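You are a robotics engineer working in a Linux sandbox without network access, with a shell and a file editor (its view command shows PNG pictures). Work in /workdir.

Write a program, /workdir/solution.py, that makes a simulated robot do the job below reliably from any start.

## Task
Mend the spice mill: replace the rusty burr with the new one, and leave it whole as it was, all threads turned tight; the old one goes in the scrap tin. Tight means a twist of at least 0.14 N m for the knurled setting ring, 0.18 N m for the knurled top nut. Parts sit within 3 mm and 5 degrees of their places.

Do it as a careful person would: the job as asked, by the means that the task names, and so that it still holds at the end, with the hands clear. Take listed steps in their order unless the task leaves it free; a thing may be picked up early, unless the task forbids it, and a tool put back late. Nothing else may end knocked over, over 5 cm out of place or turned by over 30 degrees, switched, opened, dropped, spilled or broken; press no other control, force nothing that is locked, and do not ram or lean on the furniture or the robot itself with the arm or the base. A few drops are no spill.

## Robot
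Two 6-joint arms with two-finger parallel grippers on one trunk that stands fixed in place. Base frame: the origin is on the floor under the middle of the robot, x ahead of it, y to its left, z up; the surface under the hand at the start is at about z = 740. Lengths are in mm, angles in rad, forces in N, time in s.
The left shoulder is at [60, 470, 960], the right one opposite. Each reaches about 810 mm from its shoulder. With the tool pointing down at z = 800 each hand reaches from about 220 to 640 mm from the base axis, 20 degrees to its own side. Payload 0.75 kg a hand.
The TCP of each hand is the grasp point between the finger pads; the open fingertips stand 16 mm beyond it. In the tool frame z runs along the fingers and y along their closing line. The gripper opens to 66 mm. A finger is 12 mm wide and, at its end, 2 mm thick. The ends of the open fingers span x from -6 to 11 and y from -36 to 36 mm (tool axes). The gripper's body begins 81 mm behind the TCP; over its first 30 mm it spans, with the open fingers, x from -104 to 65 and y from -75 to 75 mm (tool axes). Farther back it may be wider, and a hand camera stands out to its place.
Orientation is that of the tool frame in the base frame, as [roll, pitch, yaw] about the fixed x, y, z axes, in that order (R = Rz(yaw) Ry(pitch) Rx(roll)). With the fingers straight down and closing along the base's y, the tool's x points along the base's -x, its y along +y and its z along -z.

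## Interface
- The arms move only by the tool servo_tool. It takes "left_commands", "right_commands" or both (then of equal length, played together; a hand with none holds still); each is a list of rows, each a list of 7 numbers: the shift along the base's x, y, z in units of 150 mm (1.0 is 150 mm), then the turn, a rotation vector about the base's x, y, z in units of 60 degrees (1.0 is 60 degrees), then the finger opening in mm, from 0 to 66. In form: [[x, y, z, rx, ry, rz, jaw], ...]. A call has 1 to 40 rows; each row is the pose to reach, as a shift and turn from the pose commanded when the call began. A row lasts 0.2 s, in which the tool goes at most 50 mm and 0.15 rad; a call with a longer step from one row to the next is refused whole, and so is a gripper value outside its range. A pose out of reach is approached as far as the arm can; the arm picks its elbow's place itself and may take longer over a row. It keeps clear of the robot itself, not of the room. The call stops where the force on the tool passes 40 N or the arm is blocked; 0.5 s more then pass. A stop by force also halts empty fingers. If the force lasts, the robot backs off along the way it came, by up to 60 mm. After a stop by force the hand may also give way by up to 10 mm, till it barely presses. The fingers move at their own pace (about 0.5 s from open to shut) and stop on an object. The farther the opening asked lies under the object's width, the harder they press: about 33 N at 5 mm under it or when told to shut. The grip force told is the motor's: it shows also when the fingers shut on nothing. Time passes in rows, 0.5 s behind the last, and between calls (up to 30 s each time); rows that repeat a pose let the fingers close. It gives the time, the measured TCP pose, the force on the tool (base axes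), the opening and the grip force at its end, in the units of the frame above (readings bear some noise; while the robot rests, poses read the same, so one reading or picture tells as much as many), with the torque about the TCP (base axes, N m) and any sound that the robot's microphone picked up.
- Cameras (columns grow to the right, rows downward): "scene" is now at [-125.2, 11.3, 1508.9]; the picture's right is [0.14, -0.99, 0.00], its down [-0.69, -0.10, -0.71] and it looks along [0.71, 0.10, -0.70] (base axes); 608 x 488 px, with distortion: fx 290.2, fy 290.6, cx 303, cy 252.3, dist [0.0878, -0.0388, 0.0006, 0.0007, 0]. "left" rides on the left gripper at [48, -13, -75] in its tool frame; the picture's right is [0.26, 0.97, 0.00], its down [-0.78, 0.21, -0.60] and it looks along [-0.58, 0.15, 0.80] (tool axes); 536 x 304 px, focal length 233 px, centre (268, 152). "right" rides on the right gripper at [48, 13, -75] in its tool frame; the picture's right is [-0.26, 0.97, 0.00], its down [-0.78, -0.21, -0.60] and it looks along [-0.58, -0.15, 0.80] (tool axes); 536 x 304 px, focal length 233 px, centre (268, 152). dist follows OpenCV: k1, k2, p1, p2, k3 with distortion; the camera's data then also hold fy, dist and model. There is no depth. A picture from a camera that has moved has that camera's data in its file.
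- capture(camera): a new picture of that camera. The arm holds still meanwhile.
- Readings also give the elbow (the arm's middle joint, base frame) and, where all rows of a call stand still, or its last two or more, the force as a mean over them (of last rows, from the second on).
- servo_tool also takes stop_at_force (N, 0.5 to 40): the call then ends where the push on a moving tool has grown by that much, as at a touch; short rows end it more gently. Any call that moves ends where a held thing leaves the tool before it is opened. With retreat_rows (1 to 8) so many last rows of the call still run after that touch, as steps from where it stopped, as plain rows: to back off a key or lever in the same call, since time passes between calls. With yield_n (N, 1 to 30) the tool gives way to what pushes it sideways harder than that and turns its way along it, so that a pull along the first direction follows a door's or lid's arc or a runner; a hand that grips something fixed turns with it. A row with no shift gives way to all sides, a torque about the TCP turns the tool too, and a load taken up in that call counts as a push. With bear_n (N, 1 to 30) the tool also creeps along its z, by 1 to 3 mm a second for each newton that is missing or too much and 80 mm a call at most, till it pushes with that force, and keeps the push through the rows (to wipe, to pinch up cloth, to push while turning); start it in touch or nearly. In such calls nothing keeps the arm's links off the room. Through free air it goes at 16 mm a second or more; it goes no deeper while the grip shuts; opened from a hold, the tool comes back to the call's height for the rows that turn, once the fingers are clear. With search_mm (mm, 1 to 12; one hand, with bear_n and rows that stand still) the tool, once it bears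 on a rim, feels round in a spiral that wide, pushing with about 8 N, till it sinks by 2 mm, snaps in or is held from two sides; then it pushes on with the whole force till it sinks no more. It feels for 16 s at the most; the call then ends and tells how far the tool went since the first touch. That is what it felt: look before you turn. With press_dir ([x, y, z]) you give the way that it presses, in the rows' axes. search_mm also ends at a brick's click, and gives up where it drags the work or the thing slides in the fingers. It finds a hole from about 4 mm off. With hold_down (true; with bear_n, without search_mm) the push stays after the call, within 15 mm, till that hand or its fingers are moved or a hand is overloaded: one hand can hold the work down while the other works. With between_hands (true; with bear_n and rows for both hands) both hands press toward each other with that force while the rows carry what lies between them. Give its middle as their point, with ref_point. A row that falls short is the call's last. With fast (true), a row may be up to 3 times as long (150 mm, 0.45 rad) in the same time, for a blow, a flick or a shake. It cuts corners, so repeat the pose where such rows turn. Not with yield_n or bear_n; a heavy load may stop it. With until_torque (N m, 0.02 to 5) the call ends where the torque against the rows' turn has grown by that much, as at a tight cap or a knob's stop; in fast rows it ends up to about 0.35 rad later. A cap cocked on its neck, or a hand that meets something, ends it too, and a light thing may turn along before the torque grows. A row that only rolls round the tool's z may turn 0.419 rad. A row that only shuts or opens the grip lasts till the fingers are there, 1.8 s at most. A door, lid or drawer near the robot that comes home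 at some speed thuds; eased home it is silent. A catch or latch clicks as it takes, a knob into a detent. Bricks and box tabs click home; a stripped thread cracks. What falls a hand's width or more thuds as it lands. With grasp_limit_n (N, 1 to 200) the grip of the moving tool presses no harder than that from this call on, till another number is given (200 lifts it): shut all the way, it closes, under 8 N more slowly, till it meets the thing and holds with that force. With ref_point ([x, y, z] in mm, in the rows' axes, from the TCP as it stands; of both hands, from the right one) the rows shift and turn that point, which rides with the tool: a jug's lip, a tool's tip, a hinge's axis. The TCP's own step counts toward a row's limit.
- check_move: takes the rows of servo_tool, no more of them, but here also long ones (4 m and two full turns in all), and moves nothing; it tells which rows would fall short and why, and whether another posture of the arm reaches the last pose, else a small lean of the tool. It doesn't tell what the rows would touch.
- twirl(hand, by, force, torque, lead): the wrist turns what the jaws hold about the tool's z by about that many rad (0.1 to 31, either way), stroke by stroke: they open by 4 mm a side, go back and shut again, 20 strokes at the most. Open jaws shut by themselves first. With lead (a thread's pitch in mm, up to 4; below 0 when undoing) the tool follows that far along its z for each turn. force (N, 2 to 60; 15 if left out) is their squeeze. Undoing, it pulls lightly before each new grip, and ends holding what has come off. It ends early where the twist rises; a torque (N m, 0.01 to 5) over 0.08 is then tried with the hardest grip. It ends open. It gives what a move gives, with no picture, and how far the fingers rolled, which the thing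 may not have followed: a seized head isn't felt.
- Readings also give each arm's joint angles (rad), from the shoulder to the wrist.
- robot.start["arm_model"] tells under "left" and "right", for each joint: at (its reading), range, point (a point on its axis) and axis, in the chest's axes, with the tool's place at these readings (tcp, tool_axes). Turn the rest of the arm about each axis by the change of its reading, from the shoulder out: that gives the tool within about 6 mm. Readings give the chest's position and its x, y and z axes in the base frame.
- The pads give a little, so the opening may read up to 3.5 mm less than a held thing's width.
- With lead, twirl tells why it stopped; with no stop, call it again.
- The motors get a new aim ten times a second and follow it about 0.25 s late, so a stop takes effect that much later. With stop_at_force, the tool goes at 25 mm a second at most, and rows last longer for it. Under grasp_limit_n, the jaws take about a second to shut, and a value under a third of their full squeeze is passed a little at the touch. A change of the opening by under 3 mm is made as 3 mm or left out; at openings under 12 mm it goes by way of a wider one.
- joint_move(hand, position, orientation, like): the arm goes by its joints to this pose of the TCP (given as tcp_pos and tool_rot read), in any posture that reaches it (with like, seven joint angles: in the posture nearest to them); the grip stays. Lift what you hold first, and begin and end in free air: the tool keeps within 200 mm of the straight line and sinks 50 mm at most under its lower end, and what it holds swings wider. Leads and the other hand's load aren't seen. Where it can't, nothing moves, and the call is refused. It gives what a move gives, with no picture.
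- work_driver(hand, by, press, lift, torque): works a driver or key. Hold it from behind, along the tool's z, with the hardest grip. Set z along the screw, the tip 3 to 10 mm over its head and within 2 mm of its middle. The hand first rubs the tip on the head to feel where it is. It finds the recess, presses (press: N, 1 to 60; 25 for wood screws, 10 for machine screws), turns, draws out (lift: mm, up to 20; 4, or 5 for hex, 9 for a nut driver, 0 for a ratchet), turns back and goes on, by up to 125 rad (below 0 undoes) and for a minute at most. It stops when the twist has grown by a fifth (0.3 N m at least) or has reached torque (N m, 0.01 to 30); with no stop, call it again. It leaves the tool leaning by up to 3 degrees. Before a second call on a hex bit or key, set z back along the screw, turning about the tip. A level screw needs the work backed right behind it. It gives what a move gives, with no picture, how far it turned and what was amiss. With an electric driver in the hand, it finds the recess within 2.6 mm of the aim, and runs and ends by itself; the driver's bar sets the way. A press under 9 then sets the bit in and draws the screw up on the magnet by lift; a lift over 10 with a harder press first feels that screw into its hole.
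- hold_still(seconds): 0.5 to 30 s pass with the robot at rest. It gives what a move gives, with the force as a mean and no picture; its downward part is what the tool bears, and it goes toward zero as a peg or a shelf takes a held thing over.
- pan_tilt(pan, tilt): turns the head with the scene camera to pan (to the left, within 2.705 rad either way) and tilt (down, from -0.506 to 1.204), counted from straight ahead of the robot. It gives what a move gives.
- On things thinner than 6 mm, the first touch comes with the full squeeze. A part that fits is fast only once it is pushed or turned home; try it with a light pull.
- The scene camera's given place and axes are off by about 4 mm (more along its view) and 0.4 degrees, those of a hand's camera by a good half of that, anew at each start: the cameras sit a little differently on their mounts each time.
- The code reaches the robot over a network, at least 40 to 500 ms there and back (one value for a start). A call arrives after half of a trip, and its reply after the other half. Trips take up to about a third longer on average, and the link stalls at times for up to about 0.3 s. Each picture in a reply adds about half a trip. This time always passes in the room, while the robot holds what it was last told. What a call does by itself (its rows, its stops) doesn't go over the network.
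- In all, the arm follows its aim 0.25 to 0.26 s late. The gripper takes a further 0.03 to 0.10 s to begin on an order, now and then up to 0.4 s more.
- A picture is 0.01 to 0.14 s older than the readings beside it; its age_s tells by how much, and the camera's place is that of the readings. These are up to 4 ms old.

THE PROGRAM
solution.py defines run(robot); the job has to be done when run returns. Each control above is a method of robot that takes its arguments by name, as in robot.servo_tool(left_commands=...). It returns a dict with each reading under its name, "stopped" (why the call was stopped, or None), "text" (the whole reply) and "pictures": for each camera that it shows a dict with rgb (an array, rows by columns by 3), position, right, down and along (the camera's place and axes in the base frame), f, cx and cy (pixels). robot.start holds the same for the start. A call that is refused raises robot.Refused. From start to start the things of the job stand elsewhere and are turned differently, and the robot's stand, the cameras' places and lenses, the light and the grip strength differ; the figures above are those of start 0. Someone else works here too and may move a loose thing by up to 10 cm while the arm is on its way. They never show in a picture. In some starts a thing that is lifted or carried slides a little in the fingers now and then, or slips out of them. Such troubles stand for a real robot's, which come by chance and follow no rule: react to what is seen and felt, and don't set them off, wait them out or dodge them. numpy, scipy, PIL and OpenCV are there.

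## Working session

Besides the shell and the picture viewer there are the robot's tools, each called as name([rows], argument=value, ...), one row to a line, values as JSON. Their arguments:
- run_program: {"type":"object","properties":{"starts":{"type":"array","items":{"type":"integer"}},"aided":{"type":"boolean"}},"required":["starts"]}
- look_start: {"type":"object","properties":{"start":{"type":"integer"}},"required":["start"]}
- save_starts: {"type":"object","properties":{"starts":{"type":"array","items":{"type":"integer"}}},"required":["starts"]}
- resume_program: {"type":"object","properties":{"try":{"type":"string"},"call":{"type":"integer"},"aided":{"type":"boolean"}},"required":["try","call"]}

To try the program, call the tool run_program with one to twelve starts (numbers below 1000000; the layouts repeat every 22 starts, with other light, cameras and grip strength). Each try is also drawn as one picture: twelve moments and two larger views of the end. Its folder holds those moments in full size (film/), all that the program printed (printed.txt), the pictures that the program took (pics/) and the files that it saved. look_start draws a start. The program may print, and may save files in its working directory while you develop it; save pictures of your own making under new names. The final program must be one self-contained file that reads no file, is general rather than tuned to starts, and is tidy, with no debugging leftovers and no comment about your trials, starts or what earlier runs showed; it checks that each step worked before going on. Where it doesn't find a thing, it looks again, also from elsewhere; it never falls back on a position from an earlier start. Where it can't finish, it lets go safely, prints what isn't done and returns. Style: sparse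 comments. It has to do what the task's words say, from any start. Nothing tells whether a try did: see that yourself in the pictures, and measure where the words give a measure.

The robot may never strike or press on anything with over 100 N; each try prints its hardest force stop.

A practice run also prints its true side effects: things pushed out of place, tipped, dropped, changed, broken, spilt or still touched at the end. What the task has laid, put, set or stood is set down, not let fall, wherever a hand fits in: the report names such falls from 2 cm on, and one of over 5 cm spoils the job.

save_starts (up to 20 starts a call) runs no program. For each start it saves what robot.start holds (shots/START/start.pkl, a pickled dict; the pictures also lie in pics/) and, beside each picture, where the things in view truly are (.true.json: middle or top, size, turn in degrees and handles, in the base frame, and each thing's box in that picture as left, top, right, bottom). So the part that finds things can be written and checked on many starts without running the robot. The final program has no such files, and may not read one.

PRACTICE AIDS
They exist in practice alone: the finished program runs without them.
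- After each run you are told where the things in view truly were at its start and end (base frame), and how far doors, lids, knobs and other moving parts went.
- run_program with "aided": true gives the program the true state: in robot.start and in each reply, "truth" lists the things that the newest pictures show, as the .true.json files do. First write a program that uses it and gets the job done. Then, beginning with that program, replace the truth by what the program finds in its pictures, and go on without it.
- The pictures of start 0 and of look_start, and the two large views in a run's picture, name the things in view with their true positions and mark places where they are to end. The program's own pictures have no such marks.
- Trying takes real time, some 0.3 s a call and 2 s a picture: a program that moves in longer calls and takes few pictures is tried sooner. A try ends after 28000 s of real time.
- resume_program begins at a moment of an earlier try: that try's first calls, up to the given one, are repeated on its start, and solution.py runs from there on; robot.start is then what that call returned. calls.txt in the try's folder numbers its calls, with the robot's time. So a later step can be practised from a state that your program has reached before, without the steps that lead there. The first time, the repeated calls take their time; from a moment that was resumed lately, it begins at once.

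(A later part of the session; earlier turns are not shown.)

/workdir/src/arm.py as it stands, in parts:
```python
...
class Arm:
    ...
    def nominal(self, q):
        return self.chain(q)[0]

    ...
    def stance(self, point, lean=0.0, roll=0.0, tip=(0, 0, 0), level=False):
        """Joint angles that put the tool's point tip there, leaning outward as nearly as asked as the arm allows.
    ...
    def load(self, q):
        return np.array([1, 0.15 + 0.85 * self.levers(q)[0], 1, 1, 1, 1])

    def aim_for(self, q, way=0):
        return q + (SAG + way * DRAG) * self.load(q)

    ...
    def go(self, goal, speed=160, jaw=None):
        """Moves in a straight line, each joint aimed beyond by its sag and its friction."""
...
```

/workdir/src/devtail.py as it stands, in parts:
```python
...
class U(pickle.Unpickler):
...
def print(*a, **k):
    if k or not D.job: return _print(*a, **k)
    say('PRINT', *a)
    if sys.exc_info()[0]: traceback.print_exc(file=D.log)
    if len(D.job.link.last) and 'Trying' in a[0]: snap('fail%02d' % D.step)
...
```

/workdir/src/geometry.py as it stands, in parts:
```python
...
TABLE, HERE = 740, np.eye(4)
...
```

```bash
cd /workdir/src; cat vision.py
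```

```text
from geometry import *

CELL, SPAN = 5, 560  # the work stays this near the robot's middle line
TABLE_POINTS = np.stack(np.meshgrid(np.arange(270.0, 800, CELL), np.arange(-400, SPAN, CELL), [TABLE]), -1)[:, :, 0]


def tone(rgb):
    """Log brightness and two log colour ratios, whose steps hardly depend on the light."""
    f = np.log(np.asarray(rgb, np.float32) + 20)
    return f @ np.float32([[.3, 2.5, 0], [.5, -2.5, 1.5], [.2, 0, -1.5]])


WOOD, GREEN, CREAM, BRASS, STEEL, BLACK, RUST, TAN, RED, SLATE, UNKNOWN = range(11)
TONES = tone([(115, 78, 58), (36, 54, 43), (165, 155, 135), (130, 100, 40), (150, 148, 143),
              (16, 15, 15), (68, 36, 28), (200, 160, 100), (160, 35, 32), (36, 35, 35), (0, 0, 0)]) * (0.85, 0.5, 0.55)


class Shape:
    """Turned profiles, as x offset and points (r, z, material from there on), and boxes."""

    def __init__(self, profiles=(), boxes=()):
        bands = [(*a[:2], *b[:2], x, a[2]) for x, points in profiles for a, b in zip(points, points[1:])]
        self.bands = np.array(bands, float).reshape(-1, 6)
        self.boxes = np.array(boxes, float).reshape(-1, 7)
        self.corners = self.edges((0, 0, 1e4), 6)[0]

    def cast(self, eye, rays):
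        depths, materials = [np.full((1, len(rays)), np.inf)], [[UNKNOWN]]
        with np.errstate(all='ignore'):
            r0, z0, r1, z1, x, m = self.bands.T[:, :, None]
            dr, dz, ox, oy = r1 - r0, z1 - z0, eye[0] - x, eye[1]
            u, v, w = rays.T
            k0, k1 = r0 * dz + dr * (eye[2] - z0), dr * w
            a = dz ** 2 * (u * u + v * v) - k1 ** 2
            b = dz ** 2 * (ox * u + oy * v) - k0 * k1
            c = dz ** 2 * (ox * ox + oy * oy) - k0 ** 2
            root = np.sqrt(np.where(dz == 0, 0, b * b - a * c))
            for t in ((-b - root) / a, (-b + root) / a):
                r, z = np.hypot(ox + t * u, oy + t * v) - r0, eye[2] + t * w - z0
                along, off = r * dr + z * dz, r * dz - z * dr
                hit = (along >= 0) & (along <= dr ** 2 + dz ** 2) & (abs(off) < 1e-3) & (t > 0)
                depths.append(np.where(hit, t, np.inf))
                materials.append(m[:, 0])
            lo = (self.boxes[:, None, 0:6:2] - eye) / rays
            hi = (self.boxes[:, None, 1:6:2] - eye) / rays
            near, far = np.minimum(lo, hi).max(2), np.maximum(lo, hi).min(2)
            depths.append(np.where((near < far) & (near > 0), near, np.inf))
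            materials.append(self.boxes[:, 6])
        depths = np.vstack(depths)
        return depths.min(0), np.concatenate(materials)[depths.argmin(0)].astype(int)

    def edges(self, eye, step):
        """Points and tangents of all creases, and of the silhouette as seen from eye."""
        points, tangents = [np.zeros((0, 3))], [np.zeros((0, 3))]

        def line(a, b):
            n = int(norm(b - a) / step + 0.6)
            points.append(a + (np.arange(n)[:, None] + 0.5) / max(n, 1) * (b - a))
            tangents.append(np.tile(unit(b - a), (n, 1)))

        for r, z, x in sorted({(r, z, b[4]) for b in self.bands for r, z in (b[:2], b[2:4]) if r > 0}):
            t = np.linspace(0, 2 * np.pi, int(2 * np.pi * r / step) + 4, endpoint=False)
            points.append(np.c_[x + r * np.cos(t), r * np.sin(t), z + 0 * t])
            tangents.append(np.c_[-np.sin(t), np.cos(t), 0 * t])
        for r0, z0, r1, z1, x, _ in self.bands[self.bands[:, 1] != self.bands[:, 3]]:
            c = (r0 + (r1 - r0) * (eye[2] - z0) / (z1 - z0)) / max(np.hypot(eye[0] - x, eye[1]), 1e-6)
            if abs(c) < 1:
                for t in np.arctan2(eye[1], eye[0] - x) + np.arccos(c) * np.array([-1, 1]):
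                    line(*(np.array([x + r * np.cos(t), r * np.sin(t), z]) for r, z in ((r0, z0), (r1, z1))))
        for box in self.boxes:
            corners = np.array([(x, y, z) for x in box[0:2] for y in box[2:4] for z in box[4:6]])
            for i, bit in np.ndindex(8, 3):
                if not i >> bit & 1:
                    line(corners[i], corners[i | 1 << bit])
        return np.vstack(points), np.vstack(tangents)


def placed(model, T):
    """A model is a list of shapes with their poses."""
    return [(shape, T @ at) for shape, at in model]


def corners_of(model):
    return np.vstack([apply(at, shape.corners) for shape, at in model])


def grid(reach, step):
    line = np.arange(-reach, reach + step / 2, step)
    return np.stack(np.meshgrid(line, line, [0], indexing='ij'), -1)[:, :, 0]


def disc(radius):
    return cv2.getStructuringElement(cv2.MORPH_ELLIPSE, (2 * int(radius) + 1,) * 2)


class Picture:
    def __init__(self, data):
        self.rgb, self.f, self.centre = data['rgb'], data['f'], np.array([data['cx'], data['cy']])
        self.size = np.array(self.rgb.shape[1::-1])
        self.camera = framed(data['position'], [data['right'], data['down'], data['along']])
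        self.hidden = np.zeros(self.rgb.shape[:2], np.uint8)
        if 'dist' in data:
            lens, ideal = (np.array([[self.f, 0, data['cx']], [0, fy, data['cy']], [0, 0, 1]])
                           for fy in (data.get('fy', self.f), self.f))
            self.rgb = cv2.undistort(self.rgb, lens, np.array(data['dist']), None, ideal)
        self.tones = tone(cv2.GaussianBlur(self.rgb.astype(np.float32), (0, 0), 0.7))

    def project(self, X):
        return X[..., :2] / np.maximum(X[..., 2:], 1) * self.f + self.centre

    def rays(self, uv):
        return unit(np.c_[(uv - self.centre) / self.f, np.ones(len(uv))])

    def sample(self, uv):
        return cv2.remap(self.tones, np.float32(uv), None, cv2.INTER_LINEAR, borderMode=cv2.BORDER_REPLICATE)

    def hull(self, X):
        """A mask of what lies within these points (camera's frame)."""
        uv = self.project(np.maximum(X, (-np.inf, -np.inf, 5)))
        return cv2.dilate(cv2.fillConvexPoly(0 * self.hidden, cv2.convexHull(np.int32(np.round(uv))), 1), disc(3))

    def hide(self, X):
        self.hidden |= self.hull(X)

    def clear(self, uv):
        ij = np.clip(np.round(uv), 0, self.size - 1).astype(int)
        return np.all((uv > 2) & (uv < self.size - 3), -1) & (self.hidden[ij[..., 1], ij[..., 0]] == 0)


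def cast(things, rays):
    depth, material = np.full(len(rays), np.inf), np.full(len(rays), WOOD)
    for shape, T in things:
        d, m = shape.cast(inv(T)[:3, 3], rays @ T[:3, :3])
        material = np.where(d < depth, m, material)
        depth = np.minimum(d, depth)
    return depth, material


def outline(pic, model, T, others, spacing=3, masked=True):
    """Visible points of the model (at T in the camera's frame) where two materials meet in the picture."""
    step = max(1.0, norm(apply(T, model[-1][1][:3, 3])) * spacing / pic.f)
    edges = [(at, *shape.edges(inv(T @ at)[:3, 3], step)) for shape, at in model]
    X = np.vstack([apply(at, points) for at, points, _ in edges])
    ahead = np.vstack([apply(at, points + 0.1 * tangents) for at, points, tangents in edges])
    uv = pic.project(apply(T, X))
    normal = unit(pic.project(apply(T, ahead)) - uv)[:, ::-1] * (1, -1)
    keep = (apply(T, X)[:, 2] > 20) & (pic.clear(uv) if masked else True)
    things = placed(model, T) + list(others)
    X, uv, normal = X[keep], uv[keep], normal[keep]
    (da, a), (db, b) = (cast(things, pic.rays(uv + side * normal)) for side in (-0.15, 0.15))
    keep = (a != b) & (a != UNKNOWN) & (b != UNKNOWN) & (np.minimum(da, db) > norm(apply(T, X), axis=1) - 5)
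    X, uv, normal, a, b = X[keep], uv[keep], normal[keep], a[keep], b[keep]
    far_a, far_b = (cast(things, pic.rays(uv + side * normal))[1] for side in (-1.5, 1.5))
    keep = (a == far_a) & (b == far_b) & (norm(TONES[b] - TONES[a], axis=1) > 0.25)
    return X[keep], uv[keep], normal[keep], TONES[b[keep]] - TONES[a[keep]]


def find_edges(pic, uv, normal, contrast, reach):
    """Offsets along the normals to the best steps of the expected kind, and which of them are real."""
    s = np.arange(-reach - 1.5, reach + 2, 0.5)
    probe = uv[:, None] + s[:, None] * normal[:, None]
    profile = np.einsum('nsc,nc->ns', pic.sample(probe), unit(contrast))
    slope = (profile[:, 4:] - profile[:, :-4]) / norm(contrast, axis=1)[:, None]
    s = s[2:-2]
    peak = (slope[:, 1:-1] >= slope[:, :-2]) & (slope[:, 1:-1] > slope[:, 2:]) & pic.clear(probe[:, 3:-3])
    score = np.where(peak, np.minimum(slope[:, 1:-1], 0.6), 0) * np.exp(-0.7 * (s[1:-1] / reach) ** 2)
    i, k = np.arange(len(uv)), score.argmax(1) + 1
    left, top, right = slope[i, k - 1], slope[i, k], slope[i, k + 1]
    shift = s[k] + 0.25 * (right - left) / np.maximum(2 * top - left - right, 1e-6)
    return shift, (score.max(1) > 0) & (top > 0.12)


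def likeness(step, contrast):
    """How well steps of tone match the expected ones, from about -0.3 to 1."""
    size = norm(contrast, axis=-1)
    along = (step * contrast).sum(-1) / size ** 2
    astray = norm(step - along[..., None] * contrast, axis=-1) / size
    return np.clip(2 * along - astray, -0.3, 1)


def evidence(pic, model, T, others):
    """How many points of the model's outline the picture bears out."""
    _, uv, normal, contrast = outline(pic, model, T, others)
    if not len(uv):
        return 0
    sides = pic.sample(uv[:, None] + np.array([[-1.2], [1.2]]) * normal[:, None])
    return likeness(sides[:, 1] - sides[:, 0], contrast).sum()


@dataclass
class Fit:
    pose: np.ndarray
    info: np.ndarray
    likeness: float
    score: float  # less than the likeness where much of the thing is out of sight


def refine(pic, model, T, spread, others=(), reaches=(6, 4, 3, 2)):
    """Fits the model's pose to the picture's edges; spread is the covariance of a twist of T."""
    x, prior = np.zeros(6), inv(spread)
    for reach in reaches:
        now = T @ twist(x)
        X, uv, normal, contrast = outline(pic, model, now, others)
        if len(X) < 10:
            return None
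        shift, real = find_edges(pic, uv, normal, contrast, reach)
        Y = apply(now, X)
        pull = np.c_[normal, -(normal * Y[:, :2]).sum(1) / Y[:, 2]] * pic.f / Y[:, 2:] @ now[:3, :3]
        J, step = np.c_[pull, np.cross(X, pull)], np.zeros(6)
        for scale in (reach, reach / 2, reach / 3, reach / 4):
            weight = real / (1 + ((shift - J @ step) / max(scale, 0.8)) ** 2) ** 2
            info = J.T @ (weight[:, None] * J)
            step = np.linalg.solve(info + prior, J.T @ (weight * shift) - prior @ x)
        x = untwist(twist(x) @ twist(step))
    sides = pic.sample(uv[:, None] + ((J @ step)[:, None] + (-1.5, 1.5))[..., None] * normal[:, None])
    alike = likeness(sides[:, 1] - sides[:, 0], contrast).mean()
    in_sight = pic.clear(pic.project(corners_of(placed(model, now)))).mean()
    return Fit(T @ twist(x), info, alike, alike * min(1, 0.3 + in_sight))


def support(pic, model, T, shifts, others, most):
    """For each shift of the model from T (base frame): the summed likeness of its outline, its points in sight, and all."""
    view = inv(pic.camera)
    X, _, normal, contrast = outline(pic, model, view @ T, others, masked=False)
    if len(X) < 10:
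        return np.zeros(len(shifts)), np.zeros(len(shifts)), 1
    some = np.linspace(0, len(X) - 1, min(len(X), most)).astype(int)
    uv = pic.project(apply(view, apply(T, X[some]) + shifts[:, None]))
    alike = likeness(pic.sample(uv + 1.8 * normal[some]) - pic.sample(uv - 1.8 * normal[some]), contrast[some])
    clear = pic.clear(uv)
    return (alike * clear).sum(1), clear.sum(1), len(some)


def scan(pic, model, T, radius, yaws=(0,), others=()):
    """The best few poses of the model within radius of T, shifted and turned on the table (base frame)."""
    distance = norm(T[:3, 3] - pic.camera[:3, 3])
    step, tile = 2.2 * distance / pic.f, min(0.4 * distance, 2 * radius)
    count = int(np.ceil(2 * radius / tile - 0.01))
    centres, shifts = (np.arange(count) - (count - 1) / 2) * tile, grid(tile / 2, step).reshape(-1, 3)
    found = []
    for cx, cy, yaw in product(centres, centres, yaws):
        centre = turned(moved(T, cx, cy), (0, 0, yaw), T[:3, 3] + (cx, cy, 0))
        total, in_sight, points = support(pic, model, centre, shifts, others, 150)
        scores = total / (in_sight + 0.25 * points)
        if in_sight.any():
            found.append((scores.max(), moved(centre, *shifts[scores.argmax()])))
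    return [T for _, T in sorted(found, key=lambda entry: -entry[0])[:3]]


def joint_scan(sights, model, T):
    """The model's pose near T that several pictures bear out best, after its surplus of evidence and its likeness."""
    shifts = grid(36, 1.8)
    maps = np.array([support(pic, model, T, shifts.reshape(-1, 3), others, 300)[:2] for pic, others in sights])
    surplus = (maps[:, 0] - 0.33 * maps[:, 1]).reshape(-1, *shifts.shape[:2])
    surplus = sum(cv2.dilate(each, np.ones((3, 3))) + 0.01 * each for each in surplus).ravel()
    best = surplus.argmax()
    return surplus[best], 0.33 + surplus[best] / (maps[:, 1, best].sum() + 40), moved(T, *shifts.reshape(-1, 3)[best])


def best_of(fits):
    return max(filter(None, fits), key=lambda fit: fit.score, default=None)


def best_fit(pic, model, T, spread, radius, swing, others=(), reaches=(6, 4, 3, 2)):
    """Searches within radius of T (base frame) and turned by up to swing; the turn is then searched again on the spot."""
    def yaws(step):
        return np.linspace(-swing, swing, 2 * int(swing / step + 0.6) + 1) * (swing > 0.4 * step)

    fit = best_of(refine(pic, model, inv(pic.camera) @ start, spread, others, reaches)
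                  for start in scan(pic, model, T, radius, yaws(0.3), others))
    if fit and swing > 0.1:
        spot = fit.pose @ upright(0, 0, 0, yaw_of(T) - yaw_of(pic.camera @ fit.pose))
        other = best_of(refine(pic, model, spot @ upright(0, 0, 0, yaw), spread, others, (3,)) for yaw in yaws(0.08))
        fit = best_of((fit, other and refine(pic, model, other.pose, spread, others, reaches)))
    return fit


def bare_wood(pic):
    """A mask of what has the table's commonest tone."""
    uv = pic.project(apply(inv(pic.camera), TABLE_POINTS))
    odd = (pic.tones - np.median(pic.sample(uv)[pic.clear(uv)], 0)) * (0.35, 1, 1)
    return cv2.medianBlur(np.uint8(norm(odd, axis=-1) < 0.3), 3)


def bare_table(pic):
    """Points of the table in front of the robot, and how far each is from anything that is not bare wood."""
    uv = pic.project(apply(inv(pic.camera), TABLE_POINTS))
    bare = cv2.remap(bare_wood(pic), np.float32(uv), None, cv2.INTER_NEAREST) & pic.clear(uv)
    return TABLE_POINTS.reshape(-1, 3), CELL * cv2.distanceTransform(bare, cv2.DIST_L2, 5).ravel()


def patches(pic, material, radius, area, near):
    """The likeliest places for a patch of this material, radius and area with bare wood round it, near the point first."""
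    points, wood = near + grid(510, 3), bare_wood(pic)
    uv = pic.project(apply(inv(pic.camera), points))
    odd = np.float32((1 - cv2.remap(wood, np.float32(uv), None, cv2.INTER_NEAREST)) * pic.clear(uv))
    alike = likeness(pic.sample(uv) - np.median(pic.tones[wood > 0], 0), TONES[material] - TONES[WOOD]) > 0.3
    size = radius / 3 + 1.5
    within, rim = np.float32(disc(size)), np.float32(disc(size + 6) - np.pad(disc(size + 2), 4))
    score = np.tanh(cv2.filter2D(odd * alike, -1, within) * 9 / area) - 1.5 * cv2.filter2D(odd, -1, rim / rim.sum())
    score = cv2.GaussianBlur(score, (0, 0), size / 3) - norm(points - near, axis=-1) / 2000
    score[abs(points[..., 1]) > SPAN] = 0
    for _ in range(3):
        best = np.unravel_index(score.argmax(), score.shape)
        if score[best] > 0.35:
            yield upright(*points[best])
        score[norm(points - points[best], axis=-1) < radius + 20] = 0
```

```bash
cd /workdir/src; mkdir -p ../old/v6 && cp geometry.py vision.py things.py arm.py bench.py job.py ../old/v6/; cat _q3.py; cat _q6.py; cat _lab.py | head -40; cat lg.sh; ./lg.sh 047_start50 1186 1196 220; ls ../runs/047_start50/*.pkl | tail -8
```

```text
import sys,types
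sys.path.insert(0,'/workdir/src')
from vf import load_pic
import build
ns=types.ModuleType('sol'); sys.modules['sol']=ns
exec(compile(build.source()+'\n\n'+open('/workdir/src/devtail.py').read(),'sol','exec'),ns.__dict__)
globals().update({k:v for k,v in ns.__dict__.items() if not k.startswith('__') and k!='print'})
def load_job(run,snap,scene):
    D.log=D.out=open('/dev/null','w')
    n,job=U(open(f'/workdir/runs/{run}/{snap}','rb')).load(); D.job=job
    pic=load_pic('/workdir/runs/'+run,scene); pic.__class__=Picture
    job.link.capture=lambda c:pic; job.link.call=lambda *a,**k:None
    return job
if __name__=='__main__':
    job=load_job('046_start36','snap_0536_fail08.pkl',526)
    thing=job.as_it_lies(OLD_BURR)
    for t,T in job.places.items(): print(nm(t),fmt(T))
    for arm in job.link.arms:
        takes=list(job.takes(arm,thing)); print(arm.side,len(takes),[(round(c,2),T[:3,2].round(2)) for c,T in takes])
        spots=job.free_spots(OLD_BURR,[arm,job.right],room_wanted=120)
        print([(s[:2,3].round(),job.handy(job.right,OLD_BURR,s)) for s in spots])
from vf import *
import re
def recs(run,names):
    run='/workdir/runs/'+run; caps=[int(l.split()[0]) for l in open(run+'/calls.txt') if 'capture' in l]
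    for l in open(run+'/out.txt'):
        m=re.match(r'#(\d+) \S+ recognise (\S+) (.*?) hint \[(.*?)\] \[(\S+) (\S+) .*TRUE#\d+ \[(\S+), (\S+)\].*tilt (\d+)',l)
        if m and m[3].strip('*') in names:
            n=int(m[1]); i=caps.index(n)
            yield run,caps[i-1:i+1],m
if __name__=='__main__':
    ims=[]
    for r in sys.argv[4:]:
      for run,ns,m in recs(r,sys.argv[1].split(',')):
        if np.hypot(float(m[5])-float(m[7]),float(m[6])-float(m[8]))>70: continue
        for n in ns:
            p=load_pic(run,n); p0=p.camera
            ims.append(label(crop(p,[],np.array([268.,140]),int(sys.argv[2]),int(sys.argv[3]),flip=False),'%s %s %s t%s'%(n,m[2],m[3][-6:],m[9])))
    grid(ims,8 if int(sys.argv[2])*int(sys.argv[3])<=100 else 6)
from devkit import *
import glob
def load(pattern='/workdir/runs/04[2-9]_start*/lab.pkl'):
    out=[]
    for f in sorted(glob.glob(pattern)):
        for d in pickle.load(open(f,'rb')):
            d['run']=f.split('/')[-2].replace('_start','_'); out.append(d)
    return out
def pics_of(d):
    pics=[]
    for dd in d['pics']:
        p=Picture.__new__(Picture); p.__dict__.update(dd); p.hidden=p.hidden.copy()
        p.tones=tone(cv2.GaussianBlur(p.rgb.astype(np.float32),(0,0),0.7)); pics.append(p)
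    return pics
if __name__=='__main__':
    data=[d for d in load() if d['part'] in sys.argv[1].split(',') and d['truth']['tilt']>=int(sys.argv[2])]
    ims=[]
    for d in data:
        for p in pics_of(d)[1:]:
            c=p.project(apply(inv(p.camera),d['truth']['centre']))
            ims.append(label(crop(p,[],c,int(sys.argv[3]),int(sys.argv[4]),flip=False),'%s #%d tilt %d'%(d['run'],d['n'],d['truth']['tilt'])))
    print(len(data)); grid(ims,int(sys.argv[5]))
#!/bin/bash
# lg.sh run from to
awk -v a=$2 -v b=$3 '/^[0-9]+ /{n=$1} n>=a && n<=b' /workdir/runs/$1*/log.txt | grep -v -E '^    (fit|sight)|captu' | sed -E "s/servo //; s/  */ /g; s/\[ /[/g; s/; the commanded pose is now the measured one//; s/stopped in row ([0-9]+) \((left|right) hand\)/STOP\1/; s/the (left|right) tool went since the first touch/went/; s/\{'bear_n[^}]*\}/SEARCH/; s/\{'until_torque[^}]*\}/UT/; s/joint . 0 \{'hand': '[a-z]*'\}/anchor/; s/ tilt 0.0//; s/stops so far[^N]*N//; s/it sank and bears again, or is held from two sides/sank/" | grep -v -E "^ (File|~|step\[|self\.|return|arm\.|raise|r = |if )|Traceback|\^\^|run_path" | cut -c1-${4:-190}
1186 2223.4 l 3 p [364.2 -31. 756.6] j6 1.30 F [-0.7 1.1 0.1] Tz 0.0 o 43.1
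1187 2224.8 l 3 p [364.9 -33.4 761. ] j6 1.30 F [2.1 -1.5 -2.3] Tz -0.05 o 43.1
1188 2226.1 l 3 p [366.3 -34.4 761.9] j6 1.30 F [2.3 -2.6 -0.6] Tz 0.02 o 43.1
1189 2227.4 l 3 p [364.3 -32.5 760.8] j6 1.30 F [-2.1 2.4 -0.9] Tz 0.01 o 43.1
1190 2228.8 l 2 p [364.3 -32. 763. ] j6 1.30 F [-2.6 2.1 0.5] Tz -0.02 o 0.0
1191 2230.1 l 2 p [364. -31.1 763.1] j6 1.30 F [-1. 1.8 0.4] Tz 0.0 o 42.8
1192 2231.9 l 5 p [390.4 -15.9 806.9] j6 1.32 F [0.1 0.3 -1.4] Tz 0.01 o 42.8
1193 2234.0 l 7 p [391.3 -13.3 956.1] j6 1.58 F [-2.1 3.9 -0.3] Tz -0.01 o 42.8
1194 2235.9 l 5 p [387.8 -11.5 930.4] j6 0.03 F [0.7 -0.9 -1.1] Tz -0.02 o 42.8
 * #1194 2236s PRINT lab new burr Trouble('the robot refused a call (row 22 steps farther than a row can; nothing moved)')
 reply = getattr(self.robot, name)(**arguments)
Refused: row 22 steps farther than a row can; nothing moved

The above exception was the direct cause of the following exception:

 job.recover(); job.pick(arm, part); arm.look()
 _, T, member = pick_best(self.sightings(thing), 0.42, 0.34, thing)
 for finding in findings:
 for place in self.hints(thing):
 yield from patches(self.hide_known(next(self.head_pictures()), thing), *patch, near)
 reply = self.link.call('servo_tool', **{f'{self.side}_commands': rows}, **options)
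1195 2237.5 l 2 p [388.3 -11.9 930.1] j6 0.02 F [-0.4 0.9 -1.9] Tz 0.01 o 61.7
1196 2238.9 l 3 p [386.8 -12.5 973.7] j6 0.03 F [-0.9 0.5 -0.2] Tz -0.01 o 61.7
../runs/047_start50/snap_0396_grip.pkl
../runs/047_start50/snap_0404_step09.pkl
../runs/047_start50/snap_0421_grip.pkl
../runs/047_start50/snap_0567_grip.pkl
../runs/047_start50/snap_0626_grip.pkl
../runs/047_start50/snap_0678_grip.pkl
../runs/047_start50/snap_0875_grip.pkl
../runs/047_start50/snap_1034_grip.pkl
```

```bash
cd /workdir/src; cat devtail.py; cat lab2.py
```

```text
# ---------------- dev tail ----------------
import pickle, time, io, traceback, os, sys
np.set_printoptions(precision=2, suppress=True, linewidth=200)
RESUME = None
LOUD = ('PRINT', 'FOUND', 'ERROR')
_print = print
STOP = None
THINGS = {t.name: t for t in list(globals().values()) if isinstance(t, Thing)}
def nm(t): return t.name + '*' * t.family.index(t)
TRUE = {'mill': 'spice mill body', 'tray': 'spare part tray', 'scrap tin': 'scrap tin', 'rusty burr': 'rusty burr', 'new burr': 'new burr',
        'hopper': 'mill hopper', 'setting ring': 'knurled setting ring', 'crank': 'mill crank', 'top nut': 'knurled top nut'}
class D:
    n = 0; truth = {}; fits = []; log = None; job = None; t0 = time.time(); depth = 0
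def say(*a):
    line = ' '.join(map(str, ('#%d %.0fs' % (D.n, D.job.link.last['time'] if D.job else 0), *a)))
    print(line, file=D.out, flush=True); print('  *', line, file=D.log)
    if any(k in line for k in LOUD): _print(line[:200])
def tr(thing):
    t = D.truth.get(TRUE.get(thing.name))
    if not t: return ''
    n, t = t
    c = t.get('centre') or t.get('top')
    return 'TRUE#%d %s foot %s yaw %s tilt %s' % (n, c[:2], t.get('foot_top_z', [0])[0], t['yaw'], t.get('tilt'))
def fmt(T): return '[%.1f %.1f %.1f] yaw %.1f tilt %.1f' % (*T[:3, 3], np.degrees(yaw_of(T)), np.degrees(tilt_of(T)))
CLASSES = {c.__name__: c for c in list(globals().values()) if isinstance(c, type) and c.__module__ == Thing.__module__}
class P(pickle.Pickler):
    def persistent_id(s, o):
        if isinstance(o, Thing): return ('thing', o.name, o.family.index(o))
        if isinstance(o, type) and o.__name__ in CLASSES and CLASSES[o.__name__] is o: return ('class', o.__name__)
        if o is getattr(D, 'robot', D): return ('robot', '')
class U(pickle.Unpickler):
    def persistent_load(s, k): return {'thing': k[0] == 'thing' and THINGS[k[1]].family[k[2]], 'class': CLASSES.get(k[1]), 'robot': getattr(D, 'robot', None)}[k[0]]
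def snap(tag):
    last = D.job.link.last
    D.job.link.last = {k: v for k, v in last.items() if k != 'pictures'}
    for a in D.job.link.arms: getattr(a, 'reply', {}).pop('pictures', None)
    done, D.job.done = D.job.done, [i for i, s in enumerate(D.job.steps()) if s in D.job.done]
    with open('snap_%04d_%s.pkl' % (D.n, tag), 'wb') as f: P(f).dump((D.n, D.job))
    D.job.done = done
    D.job.link.last = last
def wrap_method(cls, name, after=None, before=None):
    if not hasattr(cls, name): return
    inner = getattr(cls, name)
    def outer(self, *a, **k):
        if before: before(self, *a, **k)
        r = inner(self, *a, **k)
        if after: after(self, r, *a, **k)
        return r
    setattr(cls, name, outer)
def after_call(self, r, name, **kw):
    D.n += 1
    for t in r.get('truth', []) if name == 'capture' else []: D.truth[t['name']] = (D.n, t)
    L = self.last
    rows = kw.get('left_commands') or kw.get('right_commands') or []
    side = 'right' if 'right_commands' in kw or kw.get('hand') == 'right' or kw.get('camera') == 'right' else 'left'
    arm = [a for a in self.arms if a.side == side]
    opts = {k: v for k, v in kw.items() if 'commands' not in k and k not in ('position', 'orientation', 'like')}
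    extra = [l for l in r['text'].split('\n') if l and name != 'capture' and not any(l.startswith(k) for k in ('time', 'left_', 'right_', 'chest', 'head pan', 'left joints allow', 'right joints allow'))]
    if arm:
        a = arm[0]
        print(D.n, '%.1f' % L['time'], name[:5], side[0], len(rows), opts or '', 'p', a.tool[:3, 3].round(1), 'j6 %.2f' % a.q[5], 'F', a.reading('ft_force'), 'Tz', a.reading('torque')[2], 'o', a.reading('opening'), *extra, file=D.log, flush=True)
    for l in extra:
        if any(k in l.lower() for k in ('sound', 'left the tool', 'thud', 'crack', 'blocked', 'force on', 'reach')): say('>', l[:200])
wrap_method(Link, 'call', after_call)
def after_look(self, pic): pic.n = D.n
wrap_method(Arm, 'look', after_look)
_refine = refine
def after_scene(self, r, thing): say('scene', thing.name, fmt(self.places[thing]), tr(thing))
wrap_method(Bench, 'scene_search', after_scene)
wrap_method(Bench, 'search', lambda self, r, thing: say('FOUND search', nm(self.as_it_lies(thing)), fmt(self.places[self.as_it_lies(thing)]), tr(thing)))
def yaws():
    y = lambda k: D.truth.get(TRUE[k], (0, {'yaw': np.nan}))[1]['yaw']
    return 'rel ' + ' '.join('%s %.0f' % (k[-5:], (y(k) - y('mill') + 180) % 360 - 180) for k in ('hopper', 'setting ring', 'crank', 'top nut') if THINGS[k] in D.job.mounted)
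wrap_method(Bench, 'locate', lambda self, r, arm, thing, *a, **k: say('located', thing.name, fmt(self.places[thing]), tr(thing), yaws() if thing is MILL else ''))
_best = best_fit
def best_fit(pic, model, T, spread, radius, swing, others=(), *a, **k):
    t0 = time.process_time(); fit = _best(pic, model, T, spread, radius, swing, others, *a, **k)
    D.fits.append((D.n, pic.camera, None if not fit else (fit.pose, fit.likeness), [(s.bands, s.boxes, at) for s, at in model], [(s.bands, s.boxes, at) for s, at in others]))
    print('    fit', 'r %.0f swing %.2f cpu %.1f' % (radius, swing, time.process_time() - t0), fit and ('like %.2f score %.2f' % (fit.likeness, fit.score), fmt(pic.camera @ fit.pose)), file=D.log, flush=True)
    D.fit = fit
    return fit
def after_sight(self, r, survey, thing, pic):
    if survey.arm.held and r: say('held sight', thing.name, 'like %.2f' % D.fit.likeness, fmt(survey.place))
    if not r: say('NOT sighted', thing.name, D.fit and 'like %.2f' % D.fit.likeness)
    print('    sight', r, 'misfit %.1f' % survey.misfit, file=D.log)
wrap_method(Bench, 'sight', after_sight)
def before_grip(self, arm, pic, *a, **k):
    D.grip = arm.grip.copy(); tones, pic.tones = pic.tones, None
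    self.pic = pic; snap('grip'); del self.pic; pic.tones = tones
wrap_method(Bench, 'check_grip', lambda self, r, arm, *a, **k: say('grip', arm.held and arm.held.name, 'shift', arm.grip[:3, 3] - D.grip[:3, 3], 'turn', np.degrees(gap(D.grip, arm.grip)[3:]), 'now', fmt(arm.tool @ arm.grip), arm.held and tr(arm.held)), before_grip)
wrap_method(Bench, 'measure', lambda self, r, part, *a, **k: say('measure', part.name, 'like %.2f height %.1f' % tuple(r), tr(part)))
wrap_method(Job, 'set_down', None, lambda self, arm, place, roll: say('spot', arm.held.name, fmt(place)))
wrap_method(Bench, 'inspect', lambda self, r: say('inspected', fmt(self.places[MILL]), ' '.join('%s %.1f' % (p.name, np.degrees(yaw_of(T))) for p, T in self.mounted.items() if p.period), 'match %.2f' % D.match, tr(MILL), yaws()))
class CV:
    def __getattr__(s, k): return getattr(_cv2, k)
    def minMaxLoc(s, m): r = _cv2.minMaxLoc(m); D.match = r[1]; return r
_cv2, cv2 = cv2, CV()
wrap_method(Bench, 'recognise', lambda self, r, thing, place: say('recognise', '%.2f' % r[0], nm(r[2]), 'hint', place[:2, 3].round(), fmt(r[1]), tr(thing)))
wrap_method(Job, 'carry', None, lambda self, arm, thing, *r: say('FOUND shift', arm.side, nm(thing), 'take', r[0][:3, 3].round(), r[0][:3, 2], 'side %.2f' % r[0][2, 1], 'put', r[1][:3, 3].round(), r[1][:3, 2], 'tilt %.0f' % np.degrees(tilt_of(r[1] @ inv(r[0]) @ self.places[thing] @ thing.at))))
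wrap_method(Job, 'shut_on', lambda self, r, arm, part, place, goal: print('    shut miss', gap(arm.tool, arm.forward(goal))[:3], file=D.log))
wrap_method(Job, 'slide_down', lambda self, r, part: say('slid down', part.name, 'height error %.1f' % (self.height(self.left) - part.seat - part.thread), 'F', self.left.reading('ft_force')))
wrap_method(Job, 'feel', lambda self, r: say('feel', r, 'height %.1f' % self.height(self.left)), lambda self: say('blocked at %.1f' % self.height(self.left)))
wrap_method(Job, 'screw_down', lambda self, r, part: say('screwed', part.name, 'left %.1f' % (self.mounted[part][2, 3] - part.seat)))
wrap_method(Job, 'find', lambda self, r, arm, part: part in self.mounted and say('FOUND', part.name, 'on mill', tr(part)), None)
def print(*a, **k):
    if k or not D.job: return _print(*a, **k)
    say('PRINT', *a)
    if sys.exc_info()[0]: traceback.print_exc(file=D.log)
    if len(D.job.link.last) and 'Trying' in a[0]: snap('fail%02d' % D.step)
wrap_method(Job, 'tighten', lambda self, r, part, *a: say('tighten', part.name, r, a))
wrap_method(Job, 'comes_loose', lambda self, r, *a: say('loose', r))
def before_learn(self, tip, z): D.e = self.errors.copy(); say('touch', self.side, 'error %.1f' % (apply(self.tool, tip)[2] - z), 'F', self.reading('ft_force'), 'lag %.1f' % (self.tool[2, 3] - self.forward(self.aim - SAG * self.load(self.q))[2, 3]))
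wrap_method(Arm, 'learn_height', lambda self, r, tip, z: say('   mount', self.errors[12:15], 'was', D.e[12:15]), before_learn)
D.moves = []
def before_send(self, aims, *a, **k): D.before = (self.q.copy(), self.aim.copy(), SAG)
def after_send(self, r, aims, jaw=None, **k):
    D.moves.append(dict(n=D.n, side=self.side, q0=D.before[0], aim0=D.before[1], sag=D.before[2], aims=np.array(aims), q=self.q.copy(), load=self.load(self.q), by=sys._getframe(2).f_code.co_name,
                        free=sys._getframe(2).f_locals.get('free'), qr=self.reading('joint angles')[JOINTS] * self.signs, read=self.read, t=self.link.last['time'], text=self.link.last['text'], held=self.held and self.held.name, opts=k, F=self.reading('ft_force'), jaw=jaw))
wrap_method(Arm, 'send', after_send, before_send)
_attempt = Job.attempt
def attempt(self, step, name, after_failure):
    D.step = i = list(self.steps()).index(step)
    if STOP is not None and i >= STOP: raise SystemExit
    if D.refail: after_failure, D.refail = True, False
    if not after_failure: snap('step%02d' % i)
    say('== step', i, name, 'wall %.0f' % (time.time() - D.t0))
    return _attempt(self, step, name, after_failure)
Job.attempt = attempt
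def run(robot):
    D.robot, D.log, D.out, D.refail = robot, open('log.txt', 'w'), open('out.txt', 'w'), False
    try:
        if RESUME:
            D.n, D.job = U(open(RESUME, 'rb')).load(); D.step = int(RESUME[-6:-4]); D.refail = 'fail' in RESUME
            D.job.done = {s for i, s in enumerate(D.job.steps()) if i in D.job.done}
        else:
            D.job = Job(robot)
        D.job.work()
    except SystemExit:
        pass
    except Exception:
        traceback.print_exc(file=D.out); say('ERROR', traceback.format_exc().strip().split('\n')[-1])
    say('end, wall %.0f' % (time.time() - D.t0))
    pickle.dump(D.fits, open('fits.pkl', 'wb')); pickle.dump(D.moves, open('moves.pkl', 'wb'))
def lab(job, parts, rounds):
    rng = np.random.default_rng(int(job.places[MILL][0, 3] * 10))
    arm = job.left
    def take(part):
        for k in range(3):
            try:
                job.recover(); job.pick(arm, part); arm.look()
                t = D.truth[TRUE[part.name]][1]
                say('LAB', 'OK' if t['tilt'] < 20 and t['centre'][2] > 850 else 'BAD', part.name, 'tries', k + 1, t['tilt'])
                return True
            except Exception as e:
                say('PRINT lab', part.name, repr(e)); traceback.print_exc(file=D.log)
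        say('LAB FAILED', part.name, tr(part)); job.lost.clear()
        with suppress(Exception): job.free_hand(arm)
        job.lost.clear()
    def cycle(part):
        if not arm.held and not take(part): return False
        spots = job.free_spots(replace(part, middle=0), [arm], room_wanted=90)
        spot = spots[rng.integers(min(4, len(spots)))]
        p = spot[:3, 3] + (0, 0, rng.uniform(100, 160))
        arm.travel(arm.stance(p, rng.uniform(0.6, 0.9), rng.uniform(-2.5, 2.5)))
        arm.relax(jaw=OPEN)
        with suppress(Trouble): arm.relax(jaw=0)
        job.link.call('capture', camera='scene'); t = D.truth[TRUE[part.name]][1]
        say('LAB dropped', part.name, t['centre'], t['tilt'])
        return take(part)
    for round_ in range(rounds):
        for part in list(parts):
            try:
                if cycle(part): job.lay_aside(arm)
                else: parts.remove(part)
            except Exception as e:
                say('PRINT lab2', part.name, repr(e)); traceback.print_exc(file=D.log)
                with suppress(Exception): job.recover()
_att = Job.attempt
def att(self, step, name, after_failure):
    i = list(self.steps()).index(step)
    if i == 8 and not after_failure: lab(self, [OLD_BURR], 1)
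    if i == 10: lab(self, [NUT, CRANK, NEW_BURR], 2); lab(self, [HOPPER], 1); raise SystemExit
    return _att(self, step, name, after_failure)
Job.attempt = att
```

```bash
cd /workdir/src; cat > _q7.py <<'E'
from _q3 import *
import pickle
mv=pickle.load(open('/workdir/runs/047_start50/moves.pkl','rb'))
for m in mv:
    if 1191<=m['n']<=1195: print(m['n'],m['side'],m['q0'],'->',m['q'],m['by'], m['aims'][-1])
n,job=U(open('/workdir/runs/047_start50/snap_1034_grip.pkl','rb')).load()
arm=job.left
arm.q=[m for m in mv if m['n']==1194][0]['q']; arm.aim=arm.aim_for(arm.q); arm.held=None
goal=arm.stance(arm.points[0]*(1,1,0)+(280,70,TABLE+310)); print(goal, arm.limits)
def send(aims,jaw=None):
    for a in aims: print(a, arm.nominal(a)[:3,3])
arm.send=send
arm.go(goal,200)
E
python _q7.py
```

```text
1191 left [0.84 1.13 0.76 0.64 1.32 1.3 ] -> [0.84 1.13 0.76 0.64 1.32 1.3 ] relax [0.84 1.1  0.75 0.64 1.32 1.3 ]
1192 left [0.84 1.13 0.76 0.64 1.32 1.3 ] -> [0.79 1.07 0.72 0.63 1.41 1.32] go [0.79 1.03 0.71 0.64 1.41 1.32]
1193 left [0.79 1.07 0.72 0.63 1.41 1.32] -> [0.84 0.99 0.33 0.48 1.77 1.58] go [0.85 1.   0.25 0.48 1.8  1.59]
1194 left [0.84 0.99 0.33 0.48 1.77 1.58] -> [0.84 1.11 0.18 0.48 1.87 0.03] roll [ 0.85  1.    0.25  0.48  1.8  -0.01]
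1195 left [0.84 1.11 0.18 0.48 1.87 0.03] -> [0.84 1.12 0.15 0.48 1.87 0.02] relax [0.84 1.08 0.16 0.49 1.87 0.03]
[-0.28 -0.25  1.86  0.06  1.47 -0.01] [[-3.05  3.05]
 [-1.82  1.22]
 [ 0.03  3.11]
 [-3.05  3.05]
 [-1.83  2.2 ]
 [-3.05  3.05]]
[0.8  1.53 0.03 0.72 2.45 0.49] [312.48  88.34 821.4 ]
[0.77 1.63 0.04 0.93 2.63 0.79] [305.45 125.34 812.16]
[0.73 1.73 0.04 1.2  2.74 1.13] [308.24 152.54 804.88]
[0.68 1.84 0.04 1.57 2.8  1.57] [313.79 178.76 789.47]
[0.63 2.04 0.04 2.1  2.79 2.15] [312.53 212.86 745.71]
[0.56 6.53 0.05 0.1  0.95 6.41] [ 396.51  239.38 1587.36]
[ 0.45 12.52  0.04  0.14  0.56 12.57] [ 183.51  394.52 1733.27]
[ 0.47 19.02  0.04  0.05  0.62 18.84] [ 342.08  319.79 1674.08]
[ 0.4  27.11  0.03  0.11  9.42 18.99] [375.77 337.39 743.01]
[ 0.28 34.5   0.05  0.01 16.7  18.89] [182.15 435.84 468.06]
[ 0.2  42.27  0.03 -0.04 24.53 19.06] [-678.84  614.61  808.93]
[ 0.11 50.21  0.04  0.05 32.35 18.98] [ 254.41  440.65 1684.55]
[-0.   58.05  0.05  0.16 40.66 19.08] [467.84 465.3  889.7 ]
[-0.11 65.09  0.03  0.08 47.55 18.96] [394.56 512.97 708.39]
[-0.23 72.14  0.05  0.1  54.43 18.91] [208.63 522.   470.37]
[-0.23 72.14  0.05  0.1  54.43 18.91] [208.63 522.   470.37]
```

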